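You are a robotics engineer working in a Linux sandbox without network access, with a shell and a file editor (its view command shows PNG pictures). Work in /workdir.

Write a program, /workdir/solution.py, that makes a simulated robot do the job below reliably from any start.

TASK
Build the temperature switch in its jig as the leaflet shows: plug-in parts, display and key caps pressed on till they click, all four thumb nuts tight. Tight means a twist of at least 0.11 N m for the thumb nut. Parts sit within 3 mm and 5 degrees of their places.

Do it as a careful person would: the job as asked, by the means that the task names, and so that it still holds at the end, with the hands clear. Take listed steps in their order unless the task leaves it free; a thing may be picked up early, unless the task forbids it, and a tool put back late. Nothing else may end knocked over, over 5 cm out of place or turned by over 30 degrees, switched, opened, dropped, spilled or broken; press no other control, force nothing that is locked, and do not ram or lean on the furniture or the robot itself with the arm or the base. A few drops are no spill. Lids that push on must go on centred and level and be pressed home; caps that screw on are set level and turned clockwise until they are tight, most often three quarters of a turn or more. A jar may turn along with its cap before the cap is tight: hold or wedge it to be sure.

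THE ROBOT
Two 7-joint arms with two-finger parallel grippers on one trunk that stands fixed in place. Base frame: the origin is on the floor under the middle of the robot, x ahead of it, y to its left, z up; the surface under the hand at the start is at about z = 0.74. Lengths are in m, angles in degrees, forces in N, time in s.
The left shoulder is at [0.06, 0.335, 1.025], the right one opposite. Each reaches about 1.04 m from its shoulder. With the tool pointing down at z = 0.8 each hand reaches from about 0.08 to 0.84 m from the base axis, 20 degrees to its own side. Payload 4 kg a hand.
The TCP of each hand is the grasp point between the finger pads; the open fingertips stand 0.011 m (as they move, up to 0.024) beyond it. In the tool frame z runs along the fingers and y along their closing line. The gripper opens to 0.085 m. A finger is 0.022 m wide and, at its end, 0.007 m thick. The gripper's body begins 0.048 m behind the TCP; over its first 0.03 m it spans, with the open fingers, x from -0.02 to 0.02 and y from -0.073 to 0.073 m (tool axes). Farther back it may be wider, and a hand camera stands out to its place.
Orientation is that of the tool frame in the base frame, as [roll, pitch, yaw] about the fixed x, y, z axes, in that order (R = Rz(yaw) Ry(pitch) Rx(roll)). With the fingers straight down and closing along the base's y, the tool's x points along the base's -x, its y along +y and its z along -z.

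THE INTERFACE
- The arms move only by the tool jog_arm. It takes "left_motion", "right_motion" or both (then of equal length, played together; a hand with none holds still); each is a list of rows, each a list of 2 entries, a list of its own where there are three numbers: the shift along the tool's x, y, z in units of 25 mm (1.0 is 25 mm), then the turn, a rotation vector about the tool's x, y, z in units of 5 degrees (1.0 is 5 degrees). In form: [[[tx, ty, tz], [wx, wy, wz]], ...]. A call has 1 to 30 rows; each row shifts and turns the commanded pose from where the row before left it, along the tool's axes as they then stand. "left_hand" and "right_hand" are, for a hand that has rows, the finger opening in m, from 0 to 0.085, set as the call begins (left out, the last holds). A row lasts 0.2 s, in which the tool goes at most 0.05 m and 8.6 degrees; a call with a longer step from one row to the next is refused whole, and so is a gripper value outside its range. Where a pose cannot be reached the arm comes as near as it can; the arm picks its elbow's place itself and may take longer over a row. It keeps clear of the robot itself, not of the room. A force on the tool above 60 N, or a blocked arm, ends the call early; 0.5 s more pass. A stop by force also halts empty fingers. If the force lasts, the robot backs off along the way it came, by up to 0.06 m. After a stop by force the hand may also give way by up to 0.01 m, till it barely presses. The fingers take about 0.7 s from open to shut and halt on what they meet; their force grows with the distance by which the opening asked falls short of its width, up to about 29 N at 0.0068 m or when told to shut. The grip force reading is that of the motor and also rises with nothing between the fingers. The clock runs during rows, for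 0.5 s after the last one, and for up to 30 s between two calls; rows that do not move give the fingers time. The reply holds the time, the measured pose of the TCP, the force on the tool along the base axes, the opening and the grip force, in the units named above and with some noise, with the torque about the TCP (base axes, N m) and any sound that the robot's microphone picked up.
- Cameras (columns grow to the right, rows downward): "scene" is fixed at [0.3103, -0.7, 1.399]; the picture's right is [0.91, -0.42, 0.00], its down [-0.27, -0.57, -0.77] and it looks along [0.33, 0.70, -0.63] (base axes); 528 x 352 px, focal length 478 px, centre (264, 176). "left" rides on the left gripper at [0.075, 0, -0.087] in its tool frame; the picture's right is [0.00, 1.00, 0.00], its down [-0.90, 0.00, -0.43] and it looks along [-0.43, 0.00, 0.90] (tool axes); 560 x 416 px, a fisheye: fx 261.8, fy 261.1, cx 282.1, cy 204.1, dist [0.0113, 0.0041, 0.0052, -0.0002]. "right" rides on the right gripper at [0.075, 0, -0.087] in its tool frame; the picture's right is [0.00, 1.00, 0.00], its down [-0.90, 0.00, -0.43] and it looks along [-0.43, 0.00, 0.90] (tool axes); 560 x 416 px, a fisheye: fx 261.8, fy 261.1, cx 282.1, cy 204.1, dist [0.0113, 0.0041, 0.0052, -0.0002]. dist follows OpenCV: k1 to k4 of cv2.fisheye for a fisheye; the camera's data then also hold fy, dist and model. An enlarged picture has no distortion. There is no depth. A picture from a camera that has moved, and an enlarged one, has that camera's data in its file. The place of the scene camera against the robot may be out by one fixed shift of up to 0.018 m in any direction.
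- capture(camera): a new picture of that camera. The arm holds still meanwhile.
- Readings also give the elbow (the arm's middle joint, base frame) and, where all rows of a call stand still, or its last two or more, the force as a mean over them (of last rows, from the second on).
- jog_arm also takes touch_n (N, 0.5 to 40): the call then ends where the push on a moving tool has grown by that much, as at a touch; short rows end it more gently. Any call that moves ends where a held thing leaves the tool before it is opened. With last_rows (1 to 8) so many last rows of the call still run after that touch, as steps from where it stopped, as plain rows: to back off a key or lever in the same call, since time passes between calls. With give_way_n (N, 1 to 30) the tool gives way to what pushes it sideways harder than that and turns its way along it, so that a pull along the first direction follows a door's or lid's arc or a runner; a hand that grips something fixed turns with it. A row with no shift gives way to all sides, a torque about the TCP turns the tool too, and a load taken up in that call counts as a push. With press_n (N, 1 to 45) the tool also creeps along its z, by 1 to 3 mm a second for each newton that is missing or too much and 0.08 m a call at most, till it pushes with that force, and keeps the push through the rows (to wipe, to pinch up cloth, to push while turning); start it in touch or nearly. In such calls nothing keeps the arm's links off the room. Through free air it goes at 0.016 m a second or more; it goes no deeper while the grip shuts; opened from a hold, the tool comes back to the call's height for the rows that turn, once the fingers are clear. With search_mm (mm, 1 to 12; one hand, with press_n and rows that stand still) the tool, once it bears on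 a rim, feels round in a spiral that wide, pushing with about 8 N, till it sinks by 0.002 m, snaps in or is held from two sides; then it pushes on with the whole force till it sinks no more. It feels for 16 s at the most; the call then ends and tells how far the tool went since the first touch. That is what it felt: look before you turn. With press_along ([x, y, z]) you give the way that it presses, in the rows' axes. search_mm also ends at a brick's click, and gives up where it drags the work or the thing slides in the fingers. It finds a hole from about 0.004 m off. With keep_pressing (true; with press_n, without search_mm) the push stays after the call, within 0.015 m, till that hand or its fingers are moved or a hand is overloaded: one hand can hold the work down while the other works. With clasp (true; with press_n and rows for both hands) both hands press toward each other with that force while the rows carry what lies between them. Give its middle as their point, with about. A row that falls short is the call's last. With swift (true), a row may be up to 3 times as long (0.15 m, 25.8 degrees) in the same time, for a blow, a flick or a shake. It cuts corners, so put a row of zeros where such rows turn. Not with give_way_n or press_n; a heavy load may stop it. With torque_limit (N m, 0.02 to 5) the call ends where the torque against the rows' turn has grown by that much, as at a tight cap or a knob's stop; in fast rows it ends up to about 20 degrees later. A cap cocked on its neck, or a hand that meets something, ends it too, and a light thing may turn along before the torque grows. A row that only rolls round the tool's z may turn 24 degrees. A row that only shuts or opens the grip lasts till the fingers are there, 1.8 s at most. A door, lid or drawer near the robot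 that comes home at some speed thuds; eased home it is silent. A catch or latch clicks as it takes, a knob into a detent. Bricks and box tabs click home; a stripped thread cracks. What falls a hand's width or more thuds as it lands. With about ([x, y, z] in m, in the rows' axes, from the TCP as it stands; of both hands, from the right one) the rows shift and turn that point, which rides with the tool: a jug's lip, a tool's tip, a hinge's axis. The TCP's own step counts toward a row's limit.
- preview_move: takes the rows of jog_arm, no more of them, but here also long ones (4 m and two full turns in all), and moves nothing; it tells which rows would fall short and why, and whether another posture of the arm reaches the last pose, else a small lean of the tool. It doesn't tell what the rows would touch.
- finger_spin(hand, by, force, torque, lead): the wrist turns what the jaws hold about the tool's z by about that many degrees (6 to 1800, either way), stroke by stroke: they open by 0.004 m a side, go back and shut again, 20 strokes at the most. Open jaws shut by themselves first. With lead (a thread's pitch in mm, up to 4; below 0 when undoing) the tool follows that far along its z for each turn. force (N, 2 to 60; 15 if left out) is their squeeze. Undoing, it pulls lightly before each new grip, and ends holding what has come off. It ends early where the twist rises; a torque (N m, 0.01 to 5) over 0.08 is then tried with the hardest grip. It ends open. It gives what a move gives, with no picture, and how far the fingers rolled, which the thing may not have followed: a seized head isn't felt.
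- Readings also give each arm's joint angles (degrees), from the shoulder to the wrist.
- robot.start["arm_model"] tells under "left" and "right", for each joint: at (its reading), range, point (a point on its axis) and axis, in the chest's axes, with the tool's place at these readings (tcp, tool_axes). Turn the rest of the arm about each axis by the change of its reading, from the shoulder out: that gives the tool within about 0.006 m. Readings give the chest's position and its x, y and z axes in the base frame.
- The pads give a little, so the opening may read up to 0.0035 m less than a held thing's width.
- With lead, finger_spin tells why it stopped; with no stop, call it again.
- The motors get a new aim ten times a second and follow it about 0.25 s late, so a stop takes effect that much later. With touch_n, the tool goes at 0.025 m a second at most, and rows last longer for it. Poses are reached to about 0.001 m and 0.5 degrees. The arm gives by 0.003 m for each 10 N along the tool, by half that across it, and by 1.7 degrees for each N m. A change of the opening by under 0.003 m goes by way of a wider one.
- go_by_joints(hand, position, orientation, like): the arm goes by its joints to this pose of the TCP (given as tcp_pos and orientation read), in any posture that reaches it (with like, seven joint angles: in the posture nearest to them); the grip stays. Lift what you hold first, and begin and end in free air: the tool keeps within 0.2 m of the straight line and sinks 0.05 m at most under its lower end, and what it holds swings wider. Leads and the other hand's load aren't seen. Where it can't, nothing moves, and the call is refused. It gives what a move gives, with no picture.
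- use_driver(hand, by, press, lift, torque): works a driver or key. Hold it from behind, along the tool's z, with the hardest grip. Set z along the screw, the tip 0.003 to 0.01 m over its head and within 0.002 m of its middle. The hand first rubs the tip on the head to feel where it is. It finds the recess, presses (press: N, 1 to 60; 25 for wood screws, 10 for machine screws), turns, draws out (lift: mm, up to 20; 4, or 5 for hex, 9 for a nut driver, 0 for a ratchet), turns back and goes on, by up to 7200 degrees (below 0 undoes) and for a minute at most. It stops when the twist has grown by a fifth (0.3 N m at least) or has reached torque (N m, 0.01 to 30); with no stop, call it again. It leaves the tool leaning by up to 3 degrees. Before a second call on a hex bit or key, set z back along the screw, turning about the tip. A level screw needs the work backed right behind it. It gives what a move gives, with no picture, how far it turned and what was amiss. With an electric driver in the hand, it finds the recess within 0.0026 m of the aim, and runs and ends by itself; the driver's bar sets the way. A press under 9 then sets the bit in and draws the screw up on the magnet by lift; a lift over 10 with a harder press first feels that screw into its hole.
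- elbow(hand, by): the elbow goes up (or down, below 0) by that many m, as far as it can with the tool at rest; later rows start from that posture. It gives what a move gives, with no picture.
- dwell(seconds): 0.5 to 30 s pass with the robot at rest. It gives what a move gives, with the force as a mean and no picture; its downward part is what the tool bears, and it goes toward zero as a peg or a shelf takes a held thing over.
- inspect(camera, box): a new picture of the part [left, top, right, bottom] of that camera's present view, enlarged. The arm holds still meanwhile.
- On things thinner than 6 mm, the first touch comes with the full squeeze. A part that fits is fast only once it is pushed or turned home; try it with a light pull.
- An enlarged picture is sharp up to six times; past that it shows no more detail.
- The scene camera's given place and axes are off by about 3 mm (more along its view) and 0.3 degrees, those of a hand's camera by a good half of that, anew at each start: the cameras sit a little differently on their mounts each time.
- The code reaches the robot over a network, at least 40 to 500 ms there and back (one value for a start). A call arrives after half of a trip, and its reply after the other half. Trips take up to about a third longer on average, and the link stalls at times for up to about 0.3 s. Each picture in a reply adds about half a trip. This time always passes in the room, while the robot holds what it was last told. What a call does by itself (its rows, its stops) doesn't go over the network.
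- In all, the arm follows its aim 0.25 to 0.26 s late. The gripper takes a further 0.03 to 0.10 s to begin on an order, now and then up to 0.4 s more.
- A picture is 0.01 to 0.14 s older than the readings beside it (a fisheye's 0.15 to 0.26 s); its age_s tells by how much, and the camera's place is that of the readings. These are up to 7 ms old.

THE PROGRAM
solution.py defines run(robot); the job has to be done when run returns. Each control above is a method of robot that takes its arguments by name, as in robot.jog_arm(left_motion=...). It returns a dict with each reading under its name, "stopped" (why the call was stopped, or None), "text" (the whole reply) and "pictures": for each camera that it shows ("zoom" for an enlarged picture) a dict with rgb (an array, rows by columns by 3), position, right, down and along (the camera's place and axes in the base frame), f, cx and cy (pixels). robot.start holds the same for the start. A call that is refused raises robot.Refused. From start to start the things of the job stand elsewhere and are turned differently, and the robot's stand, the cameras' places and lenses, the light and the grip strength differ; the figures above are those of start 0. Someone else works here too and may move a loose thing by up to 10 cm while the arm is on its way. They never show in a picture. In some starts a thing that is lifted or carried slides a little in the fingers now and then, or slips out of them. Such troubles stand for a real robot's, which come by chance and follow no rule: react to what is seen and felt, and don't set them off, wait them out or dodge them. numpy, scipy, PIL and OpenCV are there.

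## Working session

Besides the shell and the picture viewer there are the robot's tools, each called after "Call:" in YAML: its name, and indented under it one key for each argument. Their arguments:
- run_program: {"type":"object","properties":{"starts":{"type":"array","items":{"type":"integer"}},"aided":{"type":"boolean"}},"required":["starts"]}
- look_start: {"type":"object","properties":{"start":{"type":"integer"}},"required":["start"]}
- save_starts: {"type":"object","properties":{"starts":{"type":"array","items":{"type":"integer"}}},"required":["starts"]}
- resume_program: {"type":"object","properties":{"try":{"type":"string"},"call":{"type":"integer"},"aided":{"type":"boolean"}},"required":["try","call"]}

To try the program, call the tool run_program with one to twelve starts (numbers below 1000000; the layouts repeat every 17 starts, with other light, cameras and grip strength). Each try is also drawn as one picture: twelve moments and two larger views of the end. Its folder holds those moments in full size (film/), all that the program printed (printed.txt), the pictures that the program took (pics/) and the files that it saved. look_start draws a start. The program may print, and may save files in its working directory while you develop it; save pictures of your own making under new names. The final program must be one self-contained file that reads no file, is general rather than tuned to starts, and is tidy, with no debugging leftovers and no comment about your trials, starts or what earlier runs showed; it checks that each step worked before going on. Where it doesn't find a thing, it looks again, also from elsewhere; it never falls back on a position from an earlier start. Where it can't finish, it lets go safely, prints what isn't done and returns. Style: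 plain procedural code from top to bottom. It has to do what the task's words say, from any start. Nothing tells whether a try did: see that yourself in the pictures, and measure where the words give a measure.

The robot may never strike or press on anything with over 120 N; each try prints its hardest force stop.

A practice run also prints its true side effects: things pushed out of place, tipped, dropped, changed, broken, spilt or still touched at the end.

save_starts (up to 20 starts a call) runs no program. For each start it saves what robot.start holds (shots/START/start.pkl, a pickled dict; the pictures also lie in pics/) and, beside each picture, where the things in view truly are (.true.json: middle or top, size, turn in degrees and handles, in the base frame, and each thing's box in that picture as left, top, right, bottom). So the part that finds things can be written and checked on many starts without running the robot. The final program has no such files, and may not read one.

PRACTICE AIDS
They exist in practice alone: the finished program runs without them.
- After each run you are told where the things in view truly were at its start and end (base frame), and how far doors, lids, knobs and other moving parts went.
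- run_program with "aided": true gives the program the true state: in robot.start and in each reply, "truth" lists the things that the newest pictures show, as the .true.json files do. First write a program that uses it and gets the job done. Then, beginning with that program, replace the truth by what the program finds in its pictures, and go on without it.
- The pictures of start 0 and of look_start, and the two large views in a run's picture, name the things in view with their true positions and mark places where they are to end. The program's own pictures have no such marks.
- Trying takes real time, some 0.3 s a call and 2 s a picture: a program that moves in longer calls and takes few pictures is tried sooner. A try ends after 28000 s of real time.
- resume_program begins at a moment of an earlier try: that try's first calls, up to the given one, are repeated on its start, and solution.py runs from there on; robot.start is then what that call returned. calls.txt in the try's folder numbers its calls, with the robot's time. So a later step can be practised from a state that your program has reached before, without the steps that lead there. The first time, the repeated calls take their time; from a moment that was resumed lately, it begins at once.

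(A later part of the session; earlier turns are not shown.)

```bash
cd /workdir; cat src/e_*.py src/f_*.py
```

```text
# ---------------------------------------------------------------- finding the parts

FIRST_LOOKS, OTHER_LOOKS = ((-10, -70), (85, 35)), ((-45, 80), (95, -85))


def nearer_hand(place):
    return min(SIDE, key=lambda hand: np.linalg.norm(place - shoulder(hand)) - 50 * (hand == S.working))


def close_views(hand, place, radius, wishes=FIRST_LOOKS):
    """Close pictures of a place from different sides. A wish tells how far the place lies ahead of the camera and beside it."""
    take_turn(hand)
    side, views, last = SIDE[hand], [], np.array([1e3, 1e3])
    offsets = np.array(list(product(range(-60, 200, 10), range(-130, 200, 10))))
    poses = np.array([pointing_down([place[0] - beside, place[1] + side * (75 - ahead), S.mat + 112], 90 * side) for ahead, beside in offsets])
    barred = ~reachable(hand, poses) | (map_at(S.wall_distance, poses[:, :3, 3]) < 86)
    for wish in wishes:
        cost = (np.linalg.norm(offsets - wish, axis=1) + 2 * np.maximum(0, offsets[:, 0] - 100)
                + 3 * np.maximum(0, 110 - np.linalg.norm(offsets - last, axis=1)) + 1e3 * barred)
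        last = offsets[np.argmin(cost)]
        travel(hand, poses[np.argmin(cost)], width=85, rest=4)
        views.append(look(hand, place, radius))
    return views


def levelled(part, views, pose):
    """A part that stands nearly upright on a known level stands exactly so."""
    if part.reversible and tilt_of(pose) > 90:
        pose = nudge(part, pose, np.array([0, 0, 0, 180, 0, 0]))
    if tilt_of(pose) > (2 if part.large else 6):
        return pose
    pose = fit(part, views, placed(pose[:3, 3], turn(swing(pose[:3, 2], Z)) @ pose), LEVEL, (0.8, 0.4, 0.3))
    for level in (S.mat, S.mat - MAT_THICKNESS):
        if abs(pose[2, 3] - level) < 2:
            pose = fit(part, views, shift(Z * (level - pose[2, 3])) @ pose, FLAT, (0.8, 0.4, 0.3))
    return pose


def askew(part, pose):
    """Poses round this one, for a part that leans on something."""
    angles = np.array([0, -1, 1, -2, 2]) * (5 if part.large else 13)
    middle = middle_of(part, pose)
    return [shift(middle + Z * rise) @ turn([a, b, c]) @ shift(-middle) @ pose
            for a, b, c, rise in product(angles, angles, angles[:3] / 2, (0, -4, 4))]


def tumbled(part, views, place, levels):
    """Poses of a large part that is rolled and pitched in any way. Its long edges tell its heading even so."""
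    ranked = [pose for _, pose in search(part, views, resting_poses(part, place, levels[::2], False), 30)]
    headings = ranked[0], next(pose for pose in ranked if abs(pose[:3, 0] @ ranked[0][:3, 0]) < 0.98)
    attitudes = [placed(0 * Z, heading) @ turn(Y * pitch) @ turn(X * roll)
                 for heading, pitch, roll in product(headings, range(-42, 43, 6), range(0, 360, 10))]
    return [shift(place[:2], level + extent(part, attitude[2, :3]) / 2) @ attitude @ shift(-Z * part.size[2] / 2)
            for attitude, level in product(attitudes, levels[::2])]


def identify(names, views, place, levels):
    """The part and pose that explain the pictures best, with the share of its edges that they show."""
    results = []
    for name in names:
        part = MODELS[name]
        for lying in (False, True):
            if not (lying and part.large):
                guesses = resting_poses(part, place, np.add.outer(levels, part.raised).ravel(), lying)
            elif name != 'jig' and max(result[1] for result in results) < 0.62:
                guesses = tumbled(part, views, place, levels)
            else:
                continue
            best = best_fit(part, views, guesses, 30 if part.large else 14)
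            for _ in range(2):
                if 0.3 < best[1] < 0.62:
                    best = max(best, best_fit(part, views, askew(part, best[2]), 8), key=lambda result: result[0])
            results.append((best[0] + 4 * (tilt_of(best[2]) < 10), best[1], name, best[2]))
    return max(results, key=lambda result: result[0])[1:]


def is_built(part, pose):
    return any(np.linalg.norm(middle_of(other, place) - middle_of(part, pose)) < 6 for other, place in S.built if other.large == part.large)


def examine(name, place):
    """Looks closely at a place. Gives the pose and pictures of a loose part of this kind that lies there, or None."""
    part, hand = MODELS[name], nearer_hand(place)
    levels = np.unique(map_at(ground_heights(), place + (35 if part.large else 18) * np.array([X, -X, Y, -Y])))
    levels = np.linspace(levels[0], levels[-1], 2 * len(levels) - 1)
    if on_jig(place, 5):
        levels, place = np.arange(S.mat, S.jig[2, 3] + STUD_TOP + 2, 3), np.array([*place[:2], min(place[2], S.jig[2, 3] + STUD_TOP)])
    else:
        place = np.array([*place[:2], min(place[2], S.mat + 20)])
    radius = part.size.max() / 2 + 22
    rivals = [other for other, rival in MODELS.items() if rival.colour == part.colour and rival.large == part.large]
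    views = close_views(hand, place, radius)
    share, found, pose = identify(rivals, views, place, levels)
    if share > 0.3 and (share < 0.6 or found == name and 30 < tilt_of(pose) < 150):
        views += close_views(hand, place, radius, OTHER_LOOKS)
        share, found, pose = identify(rivals, views, place, levels)
    needed = 0.47 if not on_jig(pose[:3, 3]) else 0.5 if part.large else 0.56
    if found != name or share < needed or is_built(part, pose):
        return None
    return SimpleNamespace(name=name, pose=levelled(part, views, pose), views=views)


def candidates(name, near, any_colour):
    part = MODELS[name]
    least, most = (0.45, 2) if part.large else (0.12, 4)
    blobs = [blob for blob in S.blobs if least < blob.area / part.area < most and (blob.colour == part.colour or any_colour)
             and not on_jig(blob.place, -4) and map_at(S.wall_distance, blob.place) > part.size[1] / 2 - 15]

    def doubt(blob):
        printed = any(other.area > 8 * blob.area + 4000 and encloses(other.points, blob.place, 3) for other in S.blobs)
        return (max(abs(np.log(blob.area / part.area)), 0.3) + (blob.colour != part.colour) + printed
                - 2 * min(likeness(part, blob), 0.7) + np.linalg.norm(blob.place - near) / 3000)

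    return sorted(blobs, key=doubt)


def change_on_assembly():
    """The place on the assembly that looks most changed since it was last checked, if any does."""
    corner, level = S.jig[:3, 3] - [85, 85, 0], Z * (max([pose[2, 3] for _, pose in S.built] + [S.jig[2, 3]]) - S.jig[2, 3] + 6)
    changes = []
    for before, now in zip(S.assembly_views, close_views(S.assembly_views[0].hand, S.jig[:3, 3] + 20 * Z, 80)):
        (old, old_inside), (new, new_inside) = (from_above(view, corner + level, (170, 170), 1) for view in (before, now))
        change = new - old - np.median(new - old, axis=(0, 1))
        changes.append(cv2.GaussianBlur(np.minimum(np.linalg.norm(change, axis=2), 0.5) * old_inside * new_inside, (0, 0), 4))
    change = np.sqrt(changes[0] * changes[1])
    _, labels = cv2.connectedComponents((change >= 0.6 * change.max()).astype(np.uint8))
    return corner + level + [*np.argwhere(labels == labels.flat[np.argmax(change)]).mean(0), 0] if change.max() > 0.1 else None


def find(name, near, hint=None):
    """Where a loose part of this kind lies. Tries the hint, then the chart, then charts the table again from other places."""
    for again, offset in enumerate(((0, 0), (0, 0), (-50, 60), (40, -50), (-40, -25), (45, 35))):
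        if again:
            chart(overview(offset))
        elif hint is not None:
            thing = examine(name, hint)
            if thing:
                return thing
            continue
        for blob in candidates(name, near, again > 2)[:8 if S.chart_is_new else 2]:
            thing = examine(name, blob.place)
            if thing:
                return thing
        place = change_on_assembly() if again and S.assembly_views else None
        thing = None if place is None else examine(name, place)
        if thing:
            return thing
    return None


def feel_height(hand, point):
    """Touches a level surface with the shut fingers, which tells its height better than the pictures do."""
    goal = pointing_down(point + Z * tip_length(0), 90 * SIDE[hand])
    travel(hand, shift(Z * 7) @ goal, width=0, rest=2)
    move(hand, shift(-Z * 7) @ goal, step=1, touch_n=3)
    return tool(hand)[2, 3] - tip_length(0)


def set_up():
    """Charts the table, finds the jig and uses it to correct the places of both hands' cameras."""
    table = overview()
    chart(table)
    jig = find('jig', np.array([600, 0, S.mat]))
    if jig is None:
        return False
    views, place = list(jig.views), jig.pose[:3, 3] + 15 * Z
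    for hand in sorted(SIDE, key=lambda h: h != S.working):
        side = SIDE[hand]
        if hand != views[0].hand:
            views += close_views(hand, place, 85)
        for yaw, lean, seen_at in ((140, 12, (40, -40 * side, 105)), (180, -27, (70, 0, 130)), (255, 0, (65, 0, 100))):
            pose = shift(place) @ turn(X * lean * side) @ pointing_down(0 * Z, yaw * side) @ shift(-np.array(seen_at))
            travel(hand, drawn_in(hand, pose), rest=4)
            views.append(look(hand, place, 85))
    upright = placed(jig.pose[:3, 3], turn(swing(jig.pose[:3, 2], Z)) @ jig.pose)
    upright[2, 3] = feel_height(S.working, upright[:3, 3])
    S.jig = S.hosts['studs'] = fit(MODELS['jig'], views, upright, FLAT, (5, 4, 3, 2, 1.2, 0.8, 0.5, 0.4, 0.3), calibrate=True)
    S.mat = S.jig[2, 3] - BASE_OVER_MAT
    chart(table)
    S.assembly_views = close_views(S.working, S.jig[:3, 3] + 20 * Z, 80)
    return True


# ---------------------------------------------------------------- choosing grasps

def obstacle_maps(in_detail=False):
    """Heights that the hand must stay over, and wider ones that it should. Unless in detail, the assembly is one block."""
    heights = obstacle_heights()
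    if not in_detail:
        heights = painted(heights, carry(S.jig, corners_of(MODELS['cover'])), S.jig[2, 3] + STUD_TOP)
    return heights + 0.5, cv2.dilate(heights, disc(3)), np.maximum(cv2.dilate(heights, disc(8)), (S.wall_distance < 15) * (S.mat + 130))


def crowding(poses, width, maps):
    points = np.einsum('nij,pj->npi', poses[:, :3, :3], hand_points(width)) + poses[:, None, :3, 3]
    return sum(weight * np.clip(map_at(heights, points) - points[..., 2], 0, 1).sum(1) for weight, heights in zip((12, 0.4, 0.06), maps))


def strain(hand, poses, hang=35):
    """How near the arm comes to its limits at these poses and over them."""
    high = np.array([above(pose, hang) for pose in poses])
    reach, _, roll = posture(hand, high)
    return (1e3 * ~(reachable(hand, poses) & reachable(hand, high))
            + np.maximum(0, reach - 695) / 6 + abs(roll) / 100 + np.maximum(0, abs(roll) - 120) / 8)


def upright_grips(part):
    """The poses in the tool frame that a part may have when it is fitted, each with the width gripped."""
    grips = [(x, part.size[1], part.tips) for x in ((0, -14, 14, -28, 28) if part.large else (0,))]
    if part.socket:
        grips += [(x, part.socket[0], part.size[2] + 0.5) for x in part.socket[2]]
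    return [(DOWN @ turn(Z * spin) @ shift(-x, 0, -tips - tip_length(width)), width) for x, width, tips in grips for spin in (0, 180)]


def fitting_strain(hand, part, place):
    """The strain of fitting the part at its place, for each of its upright grips."""
    return np.array([strain(hand, (place @ inverse(held))[None], held[2, 3] - 3)[0] for held, _ in upright_grips(part)])


def direct_grasps(part, pose, place, maps):
    """Grasps square to the part from which the same hand can fit it. A board that lies flat is taken by its socket."""
    if tilt_of(pose) > (60 if part.large else 3):
        return []
    spun = [pose @ turn(Z * spin) for spin in (range(0, 360, 15) if part.round else (0, 180) if part.either_way else (0,))]
    at_place, grasps = {hand: fitting_strain(hand, part, place) for hand in SIDE}, []
    for k, (held, width) in enumerate(upright_grips(part)):
        poses = np.array(spun) @ inverse(held)
        crowded = crowding(poses, width + 8, maps) + 8 * (width != part.size[1]) + abs(held[0, 3])
        for hand in SIDE:
            costs = crowded + strain(hand, poses, held[2, 3] - 3) + at_place[hand][k] + 3 * (hand != S.working)
            grasps += [SimpleNamespace(cost=cost, hand=hand, pose=option, reach=held, held=held, width=width, gap=width + 8, rest=None)
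                       for cost, option in zip(costs, spun)]
    return grasps


def grip_frames(part, pose):
    """Frames in the part with Y along a line that the fingers can close on and Z as nearly up as its faces allow."""
    up, axes = pose[2, :3], [*np.eye(3), *-np.eye(3)]
    if part.round and abs(up[2]) < 0.7:
        closings, ups = [unit(np.cross(up, Z)) * sign for sign in (1, -1)], [unit(up * [1, 1, 0])]
    else:
        closings = [turn(Z * spin)[:3, 1] for spin in range(0, 360, 15)] if part.round else axes
        ups = [axis for axis in axes if axis @ up >= (0.45 if part.large else abs(up).max())]
    frames = []
    for up, closing in product(ups, closings):
        if abs(closing @ up) < 0.1 and extent(part, closing) < 70:
            frames.append(np.eye(4))
            frames[-1][:3, :3] = np.column_stack([np.cross(closing, up), closing, up])
    return frames


def ways_to_rest(part, pose, frame):
    """Orientations in which a part gripped in this frame can be let go, each with a cost for how far from upright it ends.
    A part that is tipped over far enough falls the rest of the way. A large one is tipped about its length,
    but goes end over end if it lies on its face."""
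    if part.large and frame[2, 2] < -0.9:
        balanced = 90 + np.degrees(np.arctan2(part.size[2], part.size[0]))
        flips = [(turn(Y * way * (balanced + beyond)) @ inverse(frame), 17 - beyond / 4) for way, beyond in product((1, -1), (15, 30))]
        return flips + [(inverse(frame), 130)]
    axis, across, angles = (X, 1, (50, 60, 75)) if part.large else (Y, 0, (70, 80, 90))
    topples = np.degrees(np.arctan2(extent(part, frame[:3, 2]), extent(part, frame[:3, across])))
    rests = []
    for tip_over in (0,) if tilt_of(pose) < 35 + 10 * (not part.large) else (0, *angles, *np.negative(angles)):
        short = (90 - abs(tip_over)) % 90
        upright = (turn(axis * 90 * np.sign(tip_over)) @ inverse(frame))[2, 2]
        if short < 0.62 * topples:
            rests.append((turn(axis * tip_over) @ inverse(frame), 150 * (1 - (abs(upright) if part.reversible else upright)) + 12 * short / topples))
    return rests


def fetching_grasps(part, pose, maps):
    """Leaning grasps that bring a part nearer, stand it up or take it out of a tight spot, to be set down again.
    A tall part may be met askew, since the fingers square it as they shut."""
    options, middle, frames = [], Z * part.size[2] / 2, grip_frames(part, pose)
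    pace = 3 if len(frames) > 4 or part.large else 1.5
    for frame in frames:
        length, width, height = (extent(part, axis) for axis in frame[:3, :3].T)
        width = max(width, part.socket[1] if part.socket else 0)
        along, up = np.arange(0.5 - length / 2, length / 2), np.arange(0.5 - height / 2, height / 2)
        contact = np.array(list(product(along, [0], up))) if not part.round else carry(inverse(frame), np.outer(
            np.arange(0.5, part.size[2]), Z) - middle)
        in_base = pose @ shift(middle) @ frame
        floor = in_base[2, 3] - extent(part, pose[2, :3]) / 2
        rests, profile = ways_to_rest(part, pose, frame), hand_points(width)
        ups = np.array([rest[2, :3] for rest, _ in rests])
        feet = np.array([extent(part, up) / 2 for up in ups])
        upturned = part.large and frame[2, 2] < -0.9
        tall = height > 30 and not upturned
        rolls = (0, -8, 8, -14, 14, -20, 20, -25, 25) if tall else (0,)
        pitches = (0, -8, 8, -16, 16) + (() if tall else (-24, 24, -32, 32, -40, 40, -45, 45, -50, 50))
        asides = range(-48, 49, 8) if upturned else range(-32, 33, 16) if part.socket else (0,) if part.large else np.arange(-12, 12.1, pace)
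        for pitch, roll, aside in product(pitches, rolls, asides):
            gap = min(85, width + 9 + 0.6 * abs(roll))
            tips, squared = (turn(Y * pitch) @ turn(X * angle) @ DOWN @ shift(X * aside) for angle in (roll, 0))
            corners = np.array([(11 * i, (gap / 2 + 7) * j, 0) for i, j in SQUARE])
            spare = carry(in_base @ tips, corners)[:, 2].min() - (floor + 1.3 if height > 3 else floor - 3.5)
            deepest = min(spare / -(in_base @ tips)[2, 2], 7, 20.5 - height / 2)
            for depth in deepest - np.arange(0, 11 - 2 * pace, pace):
                on_pad = carry(inverse(tips @ shift(Z * depth)), contact)
                hold = np.sum((abs(on_pad[:, 0]) < 10.5) & (on_pad[:, 2] < -0.3)) ** (1 if part.round else 0.5)
                if hold < 2.5 or np.any((abs(on_pad[:, 0]) < 20) & (on_pad[:, 2] < -36)):
                    continue
                reaching, gripping = (frame @ grip @ shift(Z * (depth - tip_length(width))) for grip in (tips, squared))
                drops = np.maximum(0, 1 - (carry(gripping, profile) @ ups.T).min(0) - feet)
                for (rest, cost), drop in zip(rests, drops):
                    if drop < (14 if part.large else 5):
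                        cost += 45 + 3 * max(0, 7 - hold) + 0.6 * max(0, 13 - hold) + 2.5 * drop + abs(pitch) / 8 + abs(roll) / 3 + abs(aside) / 4
                        cost += 100 * max(0, 0.5 + rest[2, :3] @ gripping[:3, 2]) + upturned * (60 - rest[2, :3] @ gripping[:3, 3]) / 2
                        options.append(SimpleNamespace(cost=cost, pose=pose, reach=inverse(shift(middle) @ reaching),
                                                       held=inverse(shift(middle) @ gripping), width=width, gap=gap, rest=rest))
    grasps = []
    for gap, hand in product({option.gap for option in options}, SIDE):
        group = [option for option in options if option.gap == gap]
        poses = np.array([pose @ inverse(option.reach) for option in group])
        costs = np.array([option.cost for option in group]) + strain(hand, poses) + 3 * (hand != S.working)
        best = np.argsort(costs)[:2500]
        for k, cost in zip(best, costs[best] + crowding(poses[best], gap, maps)):
            grasps.append(SimpleNamespace(**{**vars(group[k]), 'hand': hand, 'cost': cost}))
    return grasps


def choose_grasp(part, pose, place, failed):
    """The best grasp that is unlike those that have failed, or None."""
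    forget(part, pose)
    maps = obstacle_maps(on_jig(middle_of(part, pose), 30 if part.large else 5))
    remember(part, pose)
    grasps = direct_grasps(part, pose, place, maps)
    if failed or min([grasp.cost for grasp in grasps], default=1e3) > 45:
        grasps += fetching_grasps(part, pose, maps)
    for grasp in grasps:
        goal = grasp.pose @ inverse(grasp.reach)
        grasp.cost += 60 * sum(abs(goal - other)[:3, :3].max() < 0.2 and abs(goal - other).max() < 6 for other in failed)
    return min([grasp for grasp in grasps if grasp.cost < 1e3], key=lambda grasp: grasp.cost, default=None)


def choose_spot(hand, rest, place):
    """A free spot and a turn at which to set the held part down, with room to fall upright, so that it can be fitted from there."""
    part, maps = S.held.part, obstacle_maps()
    ground = ground_heights()
    flat = (cv2.dilate(maps[0], disc(2)) < ground + 1) & (cv2.erode(ground, disc(2)) == ground) & (S.wall_distance > 40)
    room = cv2.distanceTransform(flat.astype(np.uint8), cv2.DIST_L2, 5)
    spots = np.array(list(product(range(400, 760, 20), range(-340, 360, 20), [0])), float)
    spots[:, 2] = map_at(ground, spots)
    spots = spots[map_at(room, spots) > 20]
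    lift = Z * extent(part, rest[2, :3]) / 2
    turned = [turn(Z * yaw) @ shift(lift) @ rest @ shift(-Z * part.size[2] / 2) for yaw in range(0, 360, 15)]
    poses = np.array([shift(spot) @ pose for spot in spots for pose in turned])
    grid = np.array(list(product(np.linspace(-0.5, 0.5, 7), (-0.5, 0, 0.5), (0.5,)))) * part.size
    foot = min(corners_of(part), key=lambda corner: corner @ rest[2, :3])
    grid = np.vstack([grid, carry(shift(foot) @ turn(swing(Z, rest[2, :3])) @ shift(-foot), grid)])
    free = map_at(room, np.einsum('nij,pj->npi', poses[:, :3, :3], grid) + poses[:, None, :3, 3]).min(1)
    costs = (np.maximum(0, 32 - free) + 1e3 * (free < 4) + 8 * (poses[:, 2, 3] < S.mat - 1 + turned[0][2, 3])
             + np.linalg.norm(poses[:, :2, 3] - place[:2, 3], axis=1) / 40)
    if not part.round and abs(rest[2, 2]) > 0.9:
        crooked = 1 - poses[:, :3, 0] @ place[:3, 0]
        costs += 4 * crooked if rest[2, 2] > 0 else 200 * crooked + np.maximum(0, 560 - poses[:, 0, 3]) / 4
    fitters = [other for other in SIDE if fitting_strain(other, part, place).min() < 1e3]
    costs += np.min([np.maximum(0, np.linalg.norm(poses[:, :3, 3] - shoulder(other), axis=1) - 700) + 3 * (other != hand)
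                     for other in fitters or SIDE], axis=0)
    tools = poses @ inverse(S.held.pose)
    costs += strain(hand, tools, max(35, hang_of(tools[0])))
    best = np.argsort(costs)[:1500]
    points = hand_points(S.held.width + 8)
    rise = max(0, 0.8 - (carry(tools[0], points)[:, 2].min() - spots[0, 2]))
    tools = shift(Z * rise) @ tools[best]
    crowded = sum(crowding(tools @ shift(-Z * back), S.held.width + 8, maps) for back in (0, 12, 24))
    return tools[np.argmin(costs[best] + crowded)], rise
```

```bash
cd /workdir; cat src/g_*.py; cat dev/build.py
```

```text
# ---------------------------------------------------------------- handling the parts

NUT_TORQUE, NUT_PITCH = 0.15, 0.7


def back_off(hand, by=12):
    clear = S.aim[hand] @ shift(-Z * by)
    move(hand, clear, above(clear), step=20, rest=0)


def let_go(hand, by):
    jog(hand, [STILL] * 2, opening(hand) + by)
    part, S.held = S.held.part, None
    back_off(hand, 32 if part.large else 12)


def holding(hand):
    return S.held is not None and opening(hand) > S.held.width - 4


def pick_up(thing, grasp):
    """Checks from just over the part that it is still there, then grips it. Tells whether it is held."""
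    part, hand = MODELS[thing.name], grasp.hand
    take_turn(hand)
    goal = grasp.pose @ inverse(grasp.reach)
    standoff = shift(-Z * (24 if part.size[2] < 30 else 34))
    if not travel(hand, goal @ standoff, width=grasp.gap, rest=3):
        return False
    view = look(hand, middle_of(part, grasp.pose), part.size.max() / 2 + 12)
    pose = fit(part, thing.views + [view], grasp.pose, (1, 1, 0.3, 0, 0, 0 if part.round else 2), (0.8, 0.4, 0.3))
    if share_seen(part, [view], fit(part, [view], pose, (0.5, 0.5, 0.5, 0, 0, 0.5), (1.2, 0.8, 0.4))) < 0.4:
        return False
    goal = pose @ inverse(grasp.reach)
    move(hand, goal, step=5, touch_n=4)
    if (inverse(tool(hand)) @ goal)[2, 3] > (2.5 if grasp.rest is None else 4):
        return False
    settle(hand, goal, 0.9)
    middle = middle_of(part, inverse(tool(hand)) @ pose) * [1, 0, 1]
    jog(hand, [STILL] * 3, 0)
    if not -3.6 < opening(hand) - grasp.width < 1.5 + max(0, grasp.gap - grasp.width - 9):
        jog(hand, [STILL] * 2, max(grasp.gap, opening(hand) + 6))
        return False
    S.held = SimpleNamespace(part=part, pose=shift(middle - middle_of(part, grasp.held)) @ grasp.held, width=grasp.width)
    forget(part, pose)
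    if part.socket and 3 < pose[2, 3] - S.mat < 15 and tilt_of(pose) < 2 and not on_jig(pose[:3, 3]):
        S.left_behind.append(carry(pose, corners_of(part) * [1, 1, 0]))
    S.chart_is_new = False
    if part.large and on_jig(pose[:3, 3]):
        return move(hand, shift(Z * STUD_TOP) @ S.aim[hand], step=5, rest=0, touch_n=12) and holding(hand)
    return move(hand, shift(Z * 6) @ S.aim[hand], step=6, rest=0) and holding(hand)


def measure_in_hand(hand):
    """Updates the held part's pose in the hand from a picture. Tells whether it is seen well enough to be fitted.

    One picture tells little of a small part's depth, so one that has slid in the fingers has to be gripped anew."""
    part, now = S.held.part, tool(hand)
    pose = now @ S.held.pose
    views = [look(hand, middle_of(part, pose), part.size.max() / 2 + 14)]
    kept = fit(part, views, pose, (1, 0.2, 0.2, 1, 1, 0.5) if part.large else (1, 0.1, 0, 0, 0.3, 0), (1.5, 0.8, 0.4, 0.3))
    rolls = (0, -12, 12, -24, 24) if part.size[2] > 30 else (0,)
    guesses = [nudge(part, pose, np.array([0, 0, -sunk, roll, pitch, 0]))
               for sunk, roll, pitch in product(range(-6, 14), rolls, (0, -2, 2, -5, 5, -9, 9, -15, 15, -25, 25))]
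    loose = (3, 2, 9, 20, 20, 2) if part.large else (0.3, 0.1, 9, 0, 5, 0)
    slid = max([fit(part, views, guess, loose) for _, guess in search(part, views, guesses, 3 if part.large else 0.5)[:6]],
               key=lambda option: share_seen(part, views, option))
    before, after = (onto_level(views[0], carry(option, corners_of(part)), pose[2, 3]) for option in (pose, slid))
    has_slid = np.linalg.norm(after - before, axis=1).max() > 2 and share_seen(part, views, slid) > share_seen(part, views, kept) - 0.05
    found = slid if has_slid else kept
    if share_seen(part, views, found) < 0.4:
        return False
    S.held.pose = inverse(now) @ found
    return part.large or not has_slid


def set_down(hand, rest, place):
    """Sets the held part down on a free spot, resting as asked. Gives the place where it left the hand."""
    part = S.held.part
    if part.large and tilt_of(rest) < 1 and holding(hand) and travel(hand, drawn_in(hand, above(S.aim[hand])), rest=3):
        measure_in_hand(hand)
    if holding(hand):
        goal, rise = choose_spot(hand, rest, place)
        if travel(hand, shift(Z * 14) @ goal) and holding(hand):
            move(hand, shift(-Z * (0 if rise else 6)) @ goal, step=2, touch_n=2)
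    pose = tool(hand) @ S.held.pose
    if holding(hand):
        remember(part, pose)
    let_go(hand, 8)
    return middle_of(part, pose)


def slide_away(hand, point):
    """Draws a board that lies too near the assembly away from it, with the shut fingers on its top. Gives its new place."""
    way = 25 * S.jig[:3, :3] @ unit(carry(inverse(S.jig), point) * [0.3, 1, 0])
    feel_height(hand, point + 2 * Z)
    move(hand, shift(way) @ S.aim[hand], step=3, press_n=4)
    back_off(hand)
    return point + way


def insert(hand, step, place):
    """Lowers the held part into its place and presses it home. Tells whether it was heard or felt to go in."""
    part = S.held.part

    def height():
        return (tool(hand) @ S.held.pose)[2, 3] - place[2, 3]

    def goal(lift):
        return shift(Z * lift) @ place @ inverse(S.held.pose)

    def home():
        return S.clicked if step.clicks else holding(hand) and height() < step.rests + (0.2 if step.rests else 1)

    S.clicked = False
    if not travel(hand, goal(step.entry + 14), rest=3):
        return False
    for _ in range(3):
        if not holding(hand) or not measure_in_hand(hand):
            return False
        tips = carry(inverse(S.held.pose), [(x, 0, tip_length(S.held.width)) for x in (-11, 11)])
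        if tips[:, 2].min() < part.tips - 1.4 or not reachable(hand, goal(step.entry)):
            return False
        if move(hand, goal(step.entry + 2), step=4, rest=2, touch_n=4):
            settle(hand, goal(step.entry + 2), 0.3)
            move(hand, goal(-3), step=2 if step.entry < 10 else 3.5, touch_n=4)
        if holding(hand) and step.clicks and not home() and height() < step.entry - 2:
            jog(hand, [STILL] * 5, press_n=18)
        if holding(hand) and not home():
            searched = not jog(hand, [STILL] * 4, press_n=18 if step.clicks else 9, search_mm=3)
            if step.rests and searched and holding(hand) and 'held from two sides' in S.reply['stopped'] and height() < step.entry:
                return True
        if home() or not holding(hand):
            return home()
        move(hand, placed(tool(hand)[:3, 3] + Z * (step.entry + 14 - height()), goal(0)), step=5, rest=3)
    return False


def tighten(hand, place):
    """Spins the nut at this place down its stud, with the fingertips over the key caps. Tells whether the twist rose to a tight one."""
    nut, stops = MODELS['nut'], []
    around = place[:3, 3] + Z * (nut.tips + 0.8 + tip_length(nut.size[0]))
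    at_nut = S.held is not None
    take_turn(hand)
    for _ in range(16):
        if not at_nut and not travel(hand, pointing_down(around + Z * 10, 90 * SIDE[hand]), width=nut.size[0] + 8):
            break
        if S.held is None:
            goal = pointing_down(around, lean_and_yaw(tool(hand))[1])
            move(hand, goal, step=4, rest=2, touch_n=4)
            settle(hand, goal, 0.8)
        else:
            jog(hand, [STILL] * 3, press_n=4)
        S.reply = S.robot.finger_spin(hand=hand, by=360, force=20, torque=NUT_TORQUE, lead=NUT_PITCH)
        S.aim[hand], S.held, at_nut = tool(hand), None, not S.reply['stopped']
        stops += [] if at_nut else [S.reply['stopped']]
        if len(stops) > 2 or any('torque asked' in stop for stop in stops):
            break
    back_off(hand)
    return any('torque asked' in stop for stop in stops)


def place_of(step):
    return S.hosts[step.host] @ step.offset


def shifted(part, views, pose):
    """The pose of a part that stands within a millimetre or so of this one."""
    starts = [pose] + [pose @ shift(0.7 * i, 0.7 * j, 0) for i, j in SQUARE]
    fits = [fit(part, views, start, (0.7, 0.7, 0, 0, 0, 0 if part.round else 0.5), (1, 0.7, 0.4, 0.3)) for start in starts]
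    return max(fits, key=lambda option: share_seen(part, views, option))


def check_assembly(hand, step):
    """Measures the assembly anew, since the base and the boards have play. Tells whether the part is seen in its place."""
    part, views = MODELS[step.name], close_views(hand, S.jig[:3, 3] + 20 * Z, 80)
    S.hosts['studs'] = shifted(MODELS['studs'], views, S.jig)
    top = [other for other in LEAFLET[:len(S.built) + 1] if MODELS[other.name].large][-1]
    S.hosts[top.name] = shifted(MODELS[top.name], views, place_of(top))
    seen = share_seen(part, views, shifted(part, views, place_of(step))) > 0.45
    if not seen:
        closer = close_views(hand, middle_of(part, place_of(step)), part.size.max() / 2 + 15, OTHER_LOOKS)
        seen = max(share_seen(part, [view], shifted(part, [view], place_of(step))) for view in closer) > 0.45
    if seen:
        S.built.append((part, place_of(step)))
        S.assembly_views = views
    return seen


def lies_in_place(step, pose):
    error = inverse(place_of(step)) @ pose
    return np.linalg.norm(error[:2, 3]) < 2 and error[2, 3] < step.rests + 1.8 and tilt_of(error) < 6


def do_step(step):
    """Finds the part, brings it into reach and upright if need be, fits it and checks it. Tells whether it sits."""
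    part, hint, failed = MODELS[step.name], None, []
    S.clicked = False
    for _ in range(14):
        place = place_of(step)
        thing = find(step.name, place[:3, 3], hint)
        if thing is None:
            return False
        hint, hand = middle_of(part, thing.pose), S.working
        if not lies_in_place(step, thing.pose) or step.clicks and not S.clicked:
            grasp = choose_grasp(part, thing.pose, place, failed)
            beside_jig = part.socket and abs(thing.pose[2, 2]) > 0.9 and on_jig(hint, 45) and not on_jig(hint, -5)
            if beside_jig and (grasp is None or grasp.cost > 200):
                hint = slide_away(hand, hint)
                continue
            if grasp is None:
                return False
            hand = grasp.hand
            if not pick_up(thing, grasp):
                failed.append(grasp.pose @ inverse(grasp.reach))
                if S.held is None:
                    back_off(hand)
                else:
                    let_go(hand, 6)
                continue
            if grasp.rest is not None or not insert(hand, step, place):
                hint = set_down(hand, np.eye(4) if grasp.rest is None else grasp.rest, place)
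                continue
            hint = middle_of(part, place)
            if step.name != 'nut':
                let_go(hand, 5)
        if (step.name != 'nut' or tighten(hand, place)) and check_assembly(hand, step):
            return True
    return False


def start(robot):
    S.robot, S.reply, S.aim, S.working, S.held, S.clicked = robot, robot.start, {}, None, None, False
    S.aim = {hand: tool(hand) for hand in SIDE}
    S.camera_on_tool = {hand: inverse(tool(hand)) @ stated_camera(robot.start['pictures'][hand]) for hand in SIDE}
    S.mount, S.cast = {hand: np.eye(4) for hand in SIDE}, {hand: np.zeros(2) for hand in SIDE}
    S.mat, S.wall_distance = 740 + MAT_THICKNESS, np.full(MAP_SHAPE, 1e3, np.float32)
    S.jig, S.hosts, S.built, S.blobs, S.left_behind, S.assembly_views = None, {}, [], [], [], []
    for hand in SIDE:
        park(hand)


def build(to_do):
    """Strikes each step from the list as it is done. In the end each nut is tried again, as the others may have eased it."""
    while to_do and do_step(to_do[0]):
        to_do.pop(0)
    if not to_do:
        to_do += [step for step in LEAFLET if step.name == 'nut' and not tighten(S.working, place_of(step))]


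def run(robot):
    to_do = list(LEAFLET)
    start(robot)
    try:
        if set_up():
            build(to_do)
    except robot.Refused as refusal:
        print('A call was refused:', refusal)
    if S.held is not None:
        set_down(S.working, np.eye(4), S.jig)
    park(S.working)
    print('Not done: ' + ', '.join(step.name for step in to_do) if to_do else 'The temperature switch is built.')
"""build.py [final | STOP [RUN STEP]]"""
import sys,glob
core=''.join(open(f).read() for f in sorted(glob.glob('/workdir/src/*.py')))
a=sys.argv[1:]; F='fetch' in a; D=[int(v) for x in a if x.startswith('drop=') for v in x[5:].split(',')]; B=sum(int(x[4:]) for x in a if x.startswith('big=')); a=[x for x in a if x!='fetch' and not x.startswith(('drop=','big='))]
if a and a[0]=='final': out=core
else:
    out=core+f"\n_STOP={int(a[0]) if a else 99}; _N0=0; _DROP={D}; _BIG={B}; _FETCH={F}; _RESUME={(a[1],int(a[2])) if len(a)>2 else None}\n"+open('/workdir/dev/hook.py').read()
open('/workdir/solution.py','w').write(out); compile(out,'solution.py','exec'); print(len(core.splitlines()),'lines')
```

```bash
cd /workdir; python3 dev/build.py final; cat dev/hook.py; cat dev/stuck.py; cat dev/lib.py; cat dev/ed.py; ls runs | tail -20; nproc
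```

```text
1453 lines


# ======== dev hook
import pickle as _pk, sys as _sys, traceback as _tb, time as _time
np.set_printoptions(precision=2, suppress=True, linewidth=220)
_LOG = open('log.txt', 'w', buffering=1); _CALLS = []
def _say(*a): print(*a, file=_LOG)
def _pp(T):
    if T is None: return 'None'
    return f"{T[:3,3].round(2)} tilt {angle_between(Z,T[:3,2]):.1f} yaw {np.degrees(np.arctan2(T[1,0],T[0,0])):.1f}"
def _tp(T):
    l, y = lean_and_yaw(T); return f"{T[:3,3].round(2)} lean {l[:2].round(1)} yaw {y:.1f}"
class _Proxy:
    def __init__(self, r): self.r = r; self.start = r.start; self.Refused = r.Refused; self.n = _N0; self.truth = []
    def __getattr__(self, name):
        def f(**k):
            rep = getattr(self.r, name)(**k); self.n += 1
            keep = {a: b for a, b in rep.items() if a not in ('pictures', 'text') and (a != 'truth' or name == 'inspect')}
            if name == 'inspect': keep['pic'] = {a: b for a, b in rep['pictures']['zoom'].items() if a != 'rgb'}; self.truth = rep.get('truth', [])
            _CALLS.append((self.n, name, k, keep))
            if name != 'inspect':
                h = k.get('hand') or ('left' if 'left_motion' in k else 'right'); rows = len(k.get(h + '_motion', []))
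                opt = {a: (round(b * 1000, 1) if a.endswith('_hand') else b) for a, b in k.items() if not a.endswith('motion') and a != 'hand'}
                T = shift(np.array(rep[h + '_tcp_pos']) * 1000); T[:3, :3] = Rotation.from_euler('xyz', rep[h + '_orientation'], degrees=True).as_matrix()
                extra = {a: b for a, b in rep.items() if not a.startswith(('left', 'right', 'chest', 'stopped')) and a not in ('text', 't', 'pictures', 'truth', 'stopped', 'arm_model')}
                _say(f"    #{self.n} t{rep['t']:.0f} {h[0]} r{rows} {opt or ''} {_tp(T)} F{rep[h+'_ft_force']} w{rep[h+'_opening']*1000:.1f} j{rep[h+'_joint angles'][5:]}", extra or '', (rep['stopped'] or '').replace('the force on the tool changed by as much as was asked', 'TOUCH').split('; the commanded')[0])
            else: _say(f"    #{self.n} look")
            return rep
        return f
def _wrap(name, show):
    g = globals()[name]
    def f(*a, **k):
        t = _time.process_time(); r = g(*a, **k)
        try: _say(f"  {name} [{_time.process_time()-t:.1f}s]", show(r, *a, **k))
        except Exception as e: _say('show failed', name, repr(e))
        return r
    globals()[name] = f
def _true(P):
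    T = [t for t in S.robot.truth if np.linalg.norm(np.array(t['centre']) * 1000 - P) < 14]
    return ' TRUE ' + str([(t['name'], (np.array(t['centre']) * 1000 - P).round(1).tolist(), t['yaw'], t.get('tilt')) for t in T]) if T else ''
_wrap('identify', lambda r, names, views, place, levels: f"{names} {len(views)}v at {place} -> {r[1]} {r[0]:.2f} {_pp(r[2])}")
_wrap('examine', lambda r, name, *a: f"{name} -> " + (f"{r.name} {_pp(r.pose)}" + _true(middle_of(MODELS[r.name], r.pose)) if r else 'NONE'))
_wrap('choose_grasp', lambda r, *a: f"{r.hand} cost {r.cost:.1f} {'direct' if r.rest is None else 'FETCH up ' + str(r.rest[2,:3])} gap {r.gap:.0f} w {r.width:.1f} {_tp(r.pose @ inverse(r.reach))}" if r else 'NONE')
_wrap('choose_spot', lambda r, *a: f"{_tp(r[0])} rise {r[1]:.1f}")
_wrap('pick_up', lambda r, *a: f"{r} share {_AG[-1]} " + (_pp(S.held.pose) if S.held else ''))
_wrap('measure_in_hand', lambda r, h: f"{r} {_pp(S.held.pose)} agree {_AG[-1]}" + _true(middle_of(S.held.part, tool(h) @ S.held.pose)))
_wrap('insert', lambda r, h, st, place: f"{r} clicked {S.clicked} err {((tool(h) @ S.held.pose)[:3,3] - place[:3,3])}")
_wrap('tighten', lambda r, *a: r)
_wrap('chart', lambda r, v: ' '.join(sorted(f"{b.colour[:3]}{b.area:.0f}({b.place[0]:.0f},{b.place[1]:.0f})" for b in S.blobs if b.colour != 'wood')))
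_wrap('check_assembly', lambda r, h, st: f"{st.name} {r} share {max(_AG[-6:])} " + _true(middle_of(MODELS[st.name], place_of(st))) + ' | ' + ' | '.join(f'{k} {(inverse(S.jig) @ v)[:2,3]}' for k, v in S.hosts.items()))
_wrap('set_up', lambda r: f"{_pp(S.jig)} " + str({h: np.hstack([m[:3, 3], rotation_of(m)]).round(2).tolist() for h, m in S.mount.items()}))
_AG = []; _ag = agreement
def agreement(*a):
    r = _ag(*a); _AG.append(round(float(r[0] / r[1]), 2)); return r
_do = do_step
_SEEN = []; _cands = candidates
def candidates(*a): return [b for b in _cands(*a) if all(np.linalg.norm(b.place[:2] - p[:2]) > 13 for p in _SEEN)]
def _only_fetch(step):
    part, hint, failed = MODELS[step.name], None, []
    place = S.jig @ {'studs': np.eye(4), 'power board': LEAFLET[0].offset, 'display board': LEAFLET[9].offset, 'cover': np.eye(4)}[step.host] @ step.offset
    for _ in range(6):
        thing = find(step.name, place[:3, 3], hint)
        if thing is None: break
        hint = middle_of(part, thing.pose); grasp = choose_grasp(part, thing.pose, place, failed)
        if grasp is None or grasp.rest is None: _SEEN.append(hint); return True
        if not pick_up(thing, grasp):
            failed.append(grasp.pose @ inverse(grasp.reach))
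            back_off(grasp.hand) if S.held is None else let_go(grasp.hand, 6)
        else: hint = set_down(grasp.hand, grasp.rest, place)
    _say('END gave up False'); return True
def do_step(step):
    i = [k for k, s in enumerate(LEAFLET) if s is step][0]
    _say(f"STEP {i} {step.name} call {S.robot.n} t {S.reply['t']}")
    names = {id(m): n for n, m in MODELS.items()}
    state = {k: v for k, v in vars(S).items() if k not in ('robot', 'reply')}; state['built'] = [(names[id(p)], T) for p, T in S.built]
    state['blobs'] = [SimpleNamespace(**{**vars(b), 'view': None}) for b in S.blobs]
    state['assembly_views'] = [SimpleNamespace(**{**vars(v), 'tones': v.tones.astype(np.float16)}) for v in S.assembly_views]; state['wall_distance'] = S.wall_distance.astype(np.float16)
    import gzip
    _pk.dump((S.robot.n, state), gzip.open(f'state{i}.pkl.gz', 'wb', 1))
    if i >= _STOP: return False
    r = (_only_fetch if _FETCH else _do)(step); _say(f"END {i} {step.name} {r}"); return r
_run = run
if _FETCH: tighten = lambda *a: True; place_of = lambda s: None
def run(robot):
    robot = _Proxy(robot)
    try:
        if _RESUME:
            import gzip
            n, state = _pk.load(gzip.open(f'/workdir/runs/{_RESUME[0]}/state{_RESUME[1]}.pkl.gz')); vars(S).update(state)
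            S.built = [(MODELS[a], T) for a, T in S.built]; S.wall_distance = S.wall_distance.astype(np.float32)
            for v in S.assembly_views: v.tones = v.tones.astype(np.float32)
            S.robot = robot; robot.n = n + 1; S.reply = robot.r.dwell(seconds=0.5)
            if any(abs(S.aim[h] - tool(h)).max() > 5 for h in SIDE):
                S.aim = {h: tool(h) for h in SIDE}; S.working = min(SIDE, key=lambda h: tool(h)[2, 3]); S.blobs = [b for b in S.blobs if b.area < 3000]
            for step in LEAFLET[_RESUME[1]:]:
                if not do_step(step): print('failed', step.name); break
            park(S.working)
        else: _run(robot)
    except Exception:
        _say(_tb.format_exc()); print('EXC', _tb.format_exc().splitlines()[-1])
    _pk.dump(_CALLS, open('calls.pkl', 'wb'))
if _DROP:
    _ins = insert; _dropped = set(); _rng = []
    def insert(hand, step, place):
        if not _rng: _rng.extend([np.random.default_rng(int(S.robot.start['pictures']['scene']['rgb'].sum()))]); _rng.append(_rng[0].choice(_DROP))
        i = [k for k, s in enumerate(LEAFLET) if s is step][0]
        if i in _dropped or i < _rng[1]: return _ins(hand, step, place)
        _dropped.add(i); off = _rng[0].uniform(-1, 1, 2) * 18
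        T = shift(off, 0) @ place @ inverse(S.held.pose)
        travel(hand, above(T, hang_of(T)), rest=0); w = opening(hand)
        if holding(hand): jog(hand, [STILL] * 2, w + 7); jog(hand, [STILL] * 2, 0)
        _say(f"  DROP {step.name} {off} first {_rng[1]}"); return False

if _BIG:
    _ins2 = insert; _count = {}; _rng2 = []
    def insert(hand, step, place):
        if not _rng2: _rng2.append(np.random.default_rng(int(_time.time() * 1000) % 1000000))
        _count[step.name] = _count.get(step.name, 0) + 1
        if not MODELS[step.name].large or _count[step.name] > _BIG: return _ins2(hand, step, place)
        g = _rng2[0]; here = (tool(hand) @ S.held.pose)[:2, 3] - place[:2, 3]
        off = here * g.uniform(0, 1) if np.linalg.norm(here) > 50 and g.random() < 0.6 else g.uniform(-1, 1, 2) * g.choice([8, 20, 40])
        T = shift(off, 0) @ place @ inverse(S.held.pose)
        travel(hand, above(T, hang_of(T)), rest=0); w = opening(hand)
        if holding(hand): jog(hand, [STILL] * 2, w + 7); jog(hand, [STILL] * 2, 0)
        _say(f"  DROP {step.name} {off}"); return False
exec(open('/workdir/dev/lib.py').read())
def looks_before(R,step,pattern,k=0,count=2):
    L=open(R.dir+'/log.txt').read().split(f'STEP {step} ')[1].splitlines()
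    i=[j for j,l in enumerate(L) if pattern in l][k]
    return [int(l.split()[0][1:]) for l in L[:i] if l.endswith('look')][-count:]
import sys,glob,pickle,json,os,time
sys.path.insert(0,'/workdir/dev')
exec(''.join(open(f).read() for f in sorted(glob.glob('/workdir/src/*.py'))))
from mont import mont
np.set_printoptions(precision=2,suppress=True,linewidth=200)
def reset():
    S.camera_on_tool={h:shift(75,0,-87)@turn(Y*-25.5)@turn(Z*90) for h in SIDE}; S.mount={h:np.eye(4) for h in SIDE}; S.cast={h:np.zeros(2) for h in SIDE}
reset()
def old_view(h,p):
    T=stated_camera(p)@inverse(S.camera_on_tool[h]); S.reply={h+'_tcp_pos':T[:3,3]/1000,h+'_orientation':Rotation.from_matrix(T[:3,:3]).as_euler('xyz',degrees=True)}
    return view_of(h,p)
def load(run):
    D=pickle.load(open(glob.glob(f'/workdir/runs/{run}*/data.pkl')[0],'rb'))
    for d in D:
        d['hand']=d.get('hand',d.get('h')); d['v']=old_view(d['hand'],d['pic']); d['v'].rgb=d['pic']['rgb']
    return D
def rgb_of(v): return v.rgb if hasattr(v,'rgb') else np.clip(np.exp(v.tones)-12,0,255).astype(np.uint8)
def draw(v,items,s=1.0,crop=None):
    im=cv2.resize(np.ascontiguousarray(rgb_of(v)[...,::-1]),None,fx=s,fy=s,interpolation=cv2.INTER_CUBIC)
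    for part,pose in items:
        m=match_edges(part,pose,v,0.4); uv=pixels(v,carry(pose,m.points)); q=m.clear*np.exp(-(m.error/max(.3,1.2/m.scale))**2)
        for (u,w),g in zip(uv,q): cv2.circle(im,(int(round((u+.5)*s-.5)),int(round((w+.5)*s-.5))),1,(255,255,0) if g>.4 else (255,0,255),-1)
    if crop:
        part,pose=items[0]; c=(pixels(v,middle_of(part,pose))*s).astype(int); im=cv2.getRectSubPix(im,(crop,crop),(float(c[0]),float(c[1])))
    return im
def face(v,pose,origin,ex,ey,half,px=0.05,grid=1):
    xs=np.arange(-half[0],half[0],px); ys=np.arange(half[1],-half[1],-px); A,B=np.meshgrid(xs,ys)
    uv=pixels(v,carry(pose,np.array(origin)+A[...,None]*ex+B[...,None]*ey)).astype(np.float32)
    im=cv2.remap(rgb_of(v),uv[...,0],uv[...,1],cv2.INTER_CUBIC)[...,::-1].copy()
    for k in np.arange(-80,81,grid):
        u=int(round((k+half[0])/px)); w=int(round((half[1]-k)/px)); L=14 if k%(5*grid)==0 else 6
        cv2.line(im,(u,0),(u,L),(0,255,255),1); cv2.line(im,(0,w),(L,w),(0,255,255),1)
        if k%(5*grid)==0: cv2.putText(im,str(k),(u-6,28),0,0.4,(0,255,255)); cv2.putText(im,str(k),(16,w+4),0,0.4,(0,255,255))
    return im
def pp(T): 
    return f"{T[:3,3].round(2)} tilt {angle_between(Z,T[:3,2]):.1f} yaw {np.degrees(np.arctan2(T[1,0],T[0,0])):.1f}"
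def pm(): return {h:np.hstack([m[:3,3],rotation_of(m)]).round(2).tolist() for h,m in S.mount.items()}
def pic(run,n,hand='left'):
    f=glob.glob(f'/workdir/runs/{run}*/pics/{n:03d}_zoom.json')[0]; j=json.load(open(f)); j['rgb']=cv2.imread(f[:-4]+'png')[...,::-1].copy()
    v=old_view(hand,j); v.rgb=j['rgb']; return v
import gzip
class Run:
    """Pictures and states of a run made with the hook."""
    def __init__(self,name):
        self.dir=min(glob.glob(f'/workdir/runs/{name}*'),key=len)
        self.calls=pickle.load(open(self.dir+'/calls.pkl','rb')) if os.path.exists(self.dir+'/calls.pkl') else []
        files=sorted(glob.glob(self.dir+'/pics/*_zoom.png'),key=lambda f:int(os.path.basename(f).split('_')[0])); ins=[c for c in self.calls if c[1]=='inspect']
        self.pics={c[0]:(f,c) for f,c in zip(files[len(files)-len(ins):],ins)}
    def view(self,n):
        self.reply(n); f,c=self.pics[n]; j=dict(c[3]['pic']); j['rgb']=cv2.imread(f)[...,::-1].copy(); v=view_of(c[2]['camera'],j); v.rgb=j['rgb']; v.truth=c[3].get('truth',[]); return v
    def views(self,a,b): return [self.view(n) for n in self.pics if a<=n<=b]
    def reply(self,n): S.reply=[c[3] for c in self.calls if c[0]<=n and c[1]!='inspect'][-1]
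    def state(self,i):
        n,state=pickle.load(gzip.open(f'{self.dir}/state{i}.pkl.gz')); vars(S).update(state)
        S.built=[(MODELS[a],T) for a,T in S.built]; S.wall_distance=S.wall_distance.astype(np.float32)
        for v in S.assembly_views: v.tones=v.tones.astype(np.float32)
def sub(f,a,b):
    f=f if '/' in f else [x for x in __import__('glob').glob('/workdir/src/*.py') if x.split('/')[-1].startswith(f)][0]
    s=open(f).read(); assert s.count(a)==1,(f,a,s.count(a)); open(f,'w').write(s.replace(a,b))
029_start44
030_start44
031_start4
032_start4
033_start53
033_start55
033_start56
033_start57
033_start58
033_start59
033_start62
033_start64
034_start1
034_start10
034_start13
034_start35
034_start46
034_start49
034_start8
034_start9
2
```

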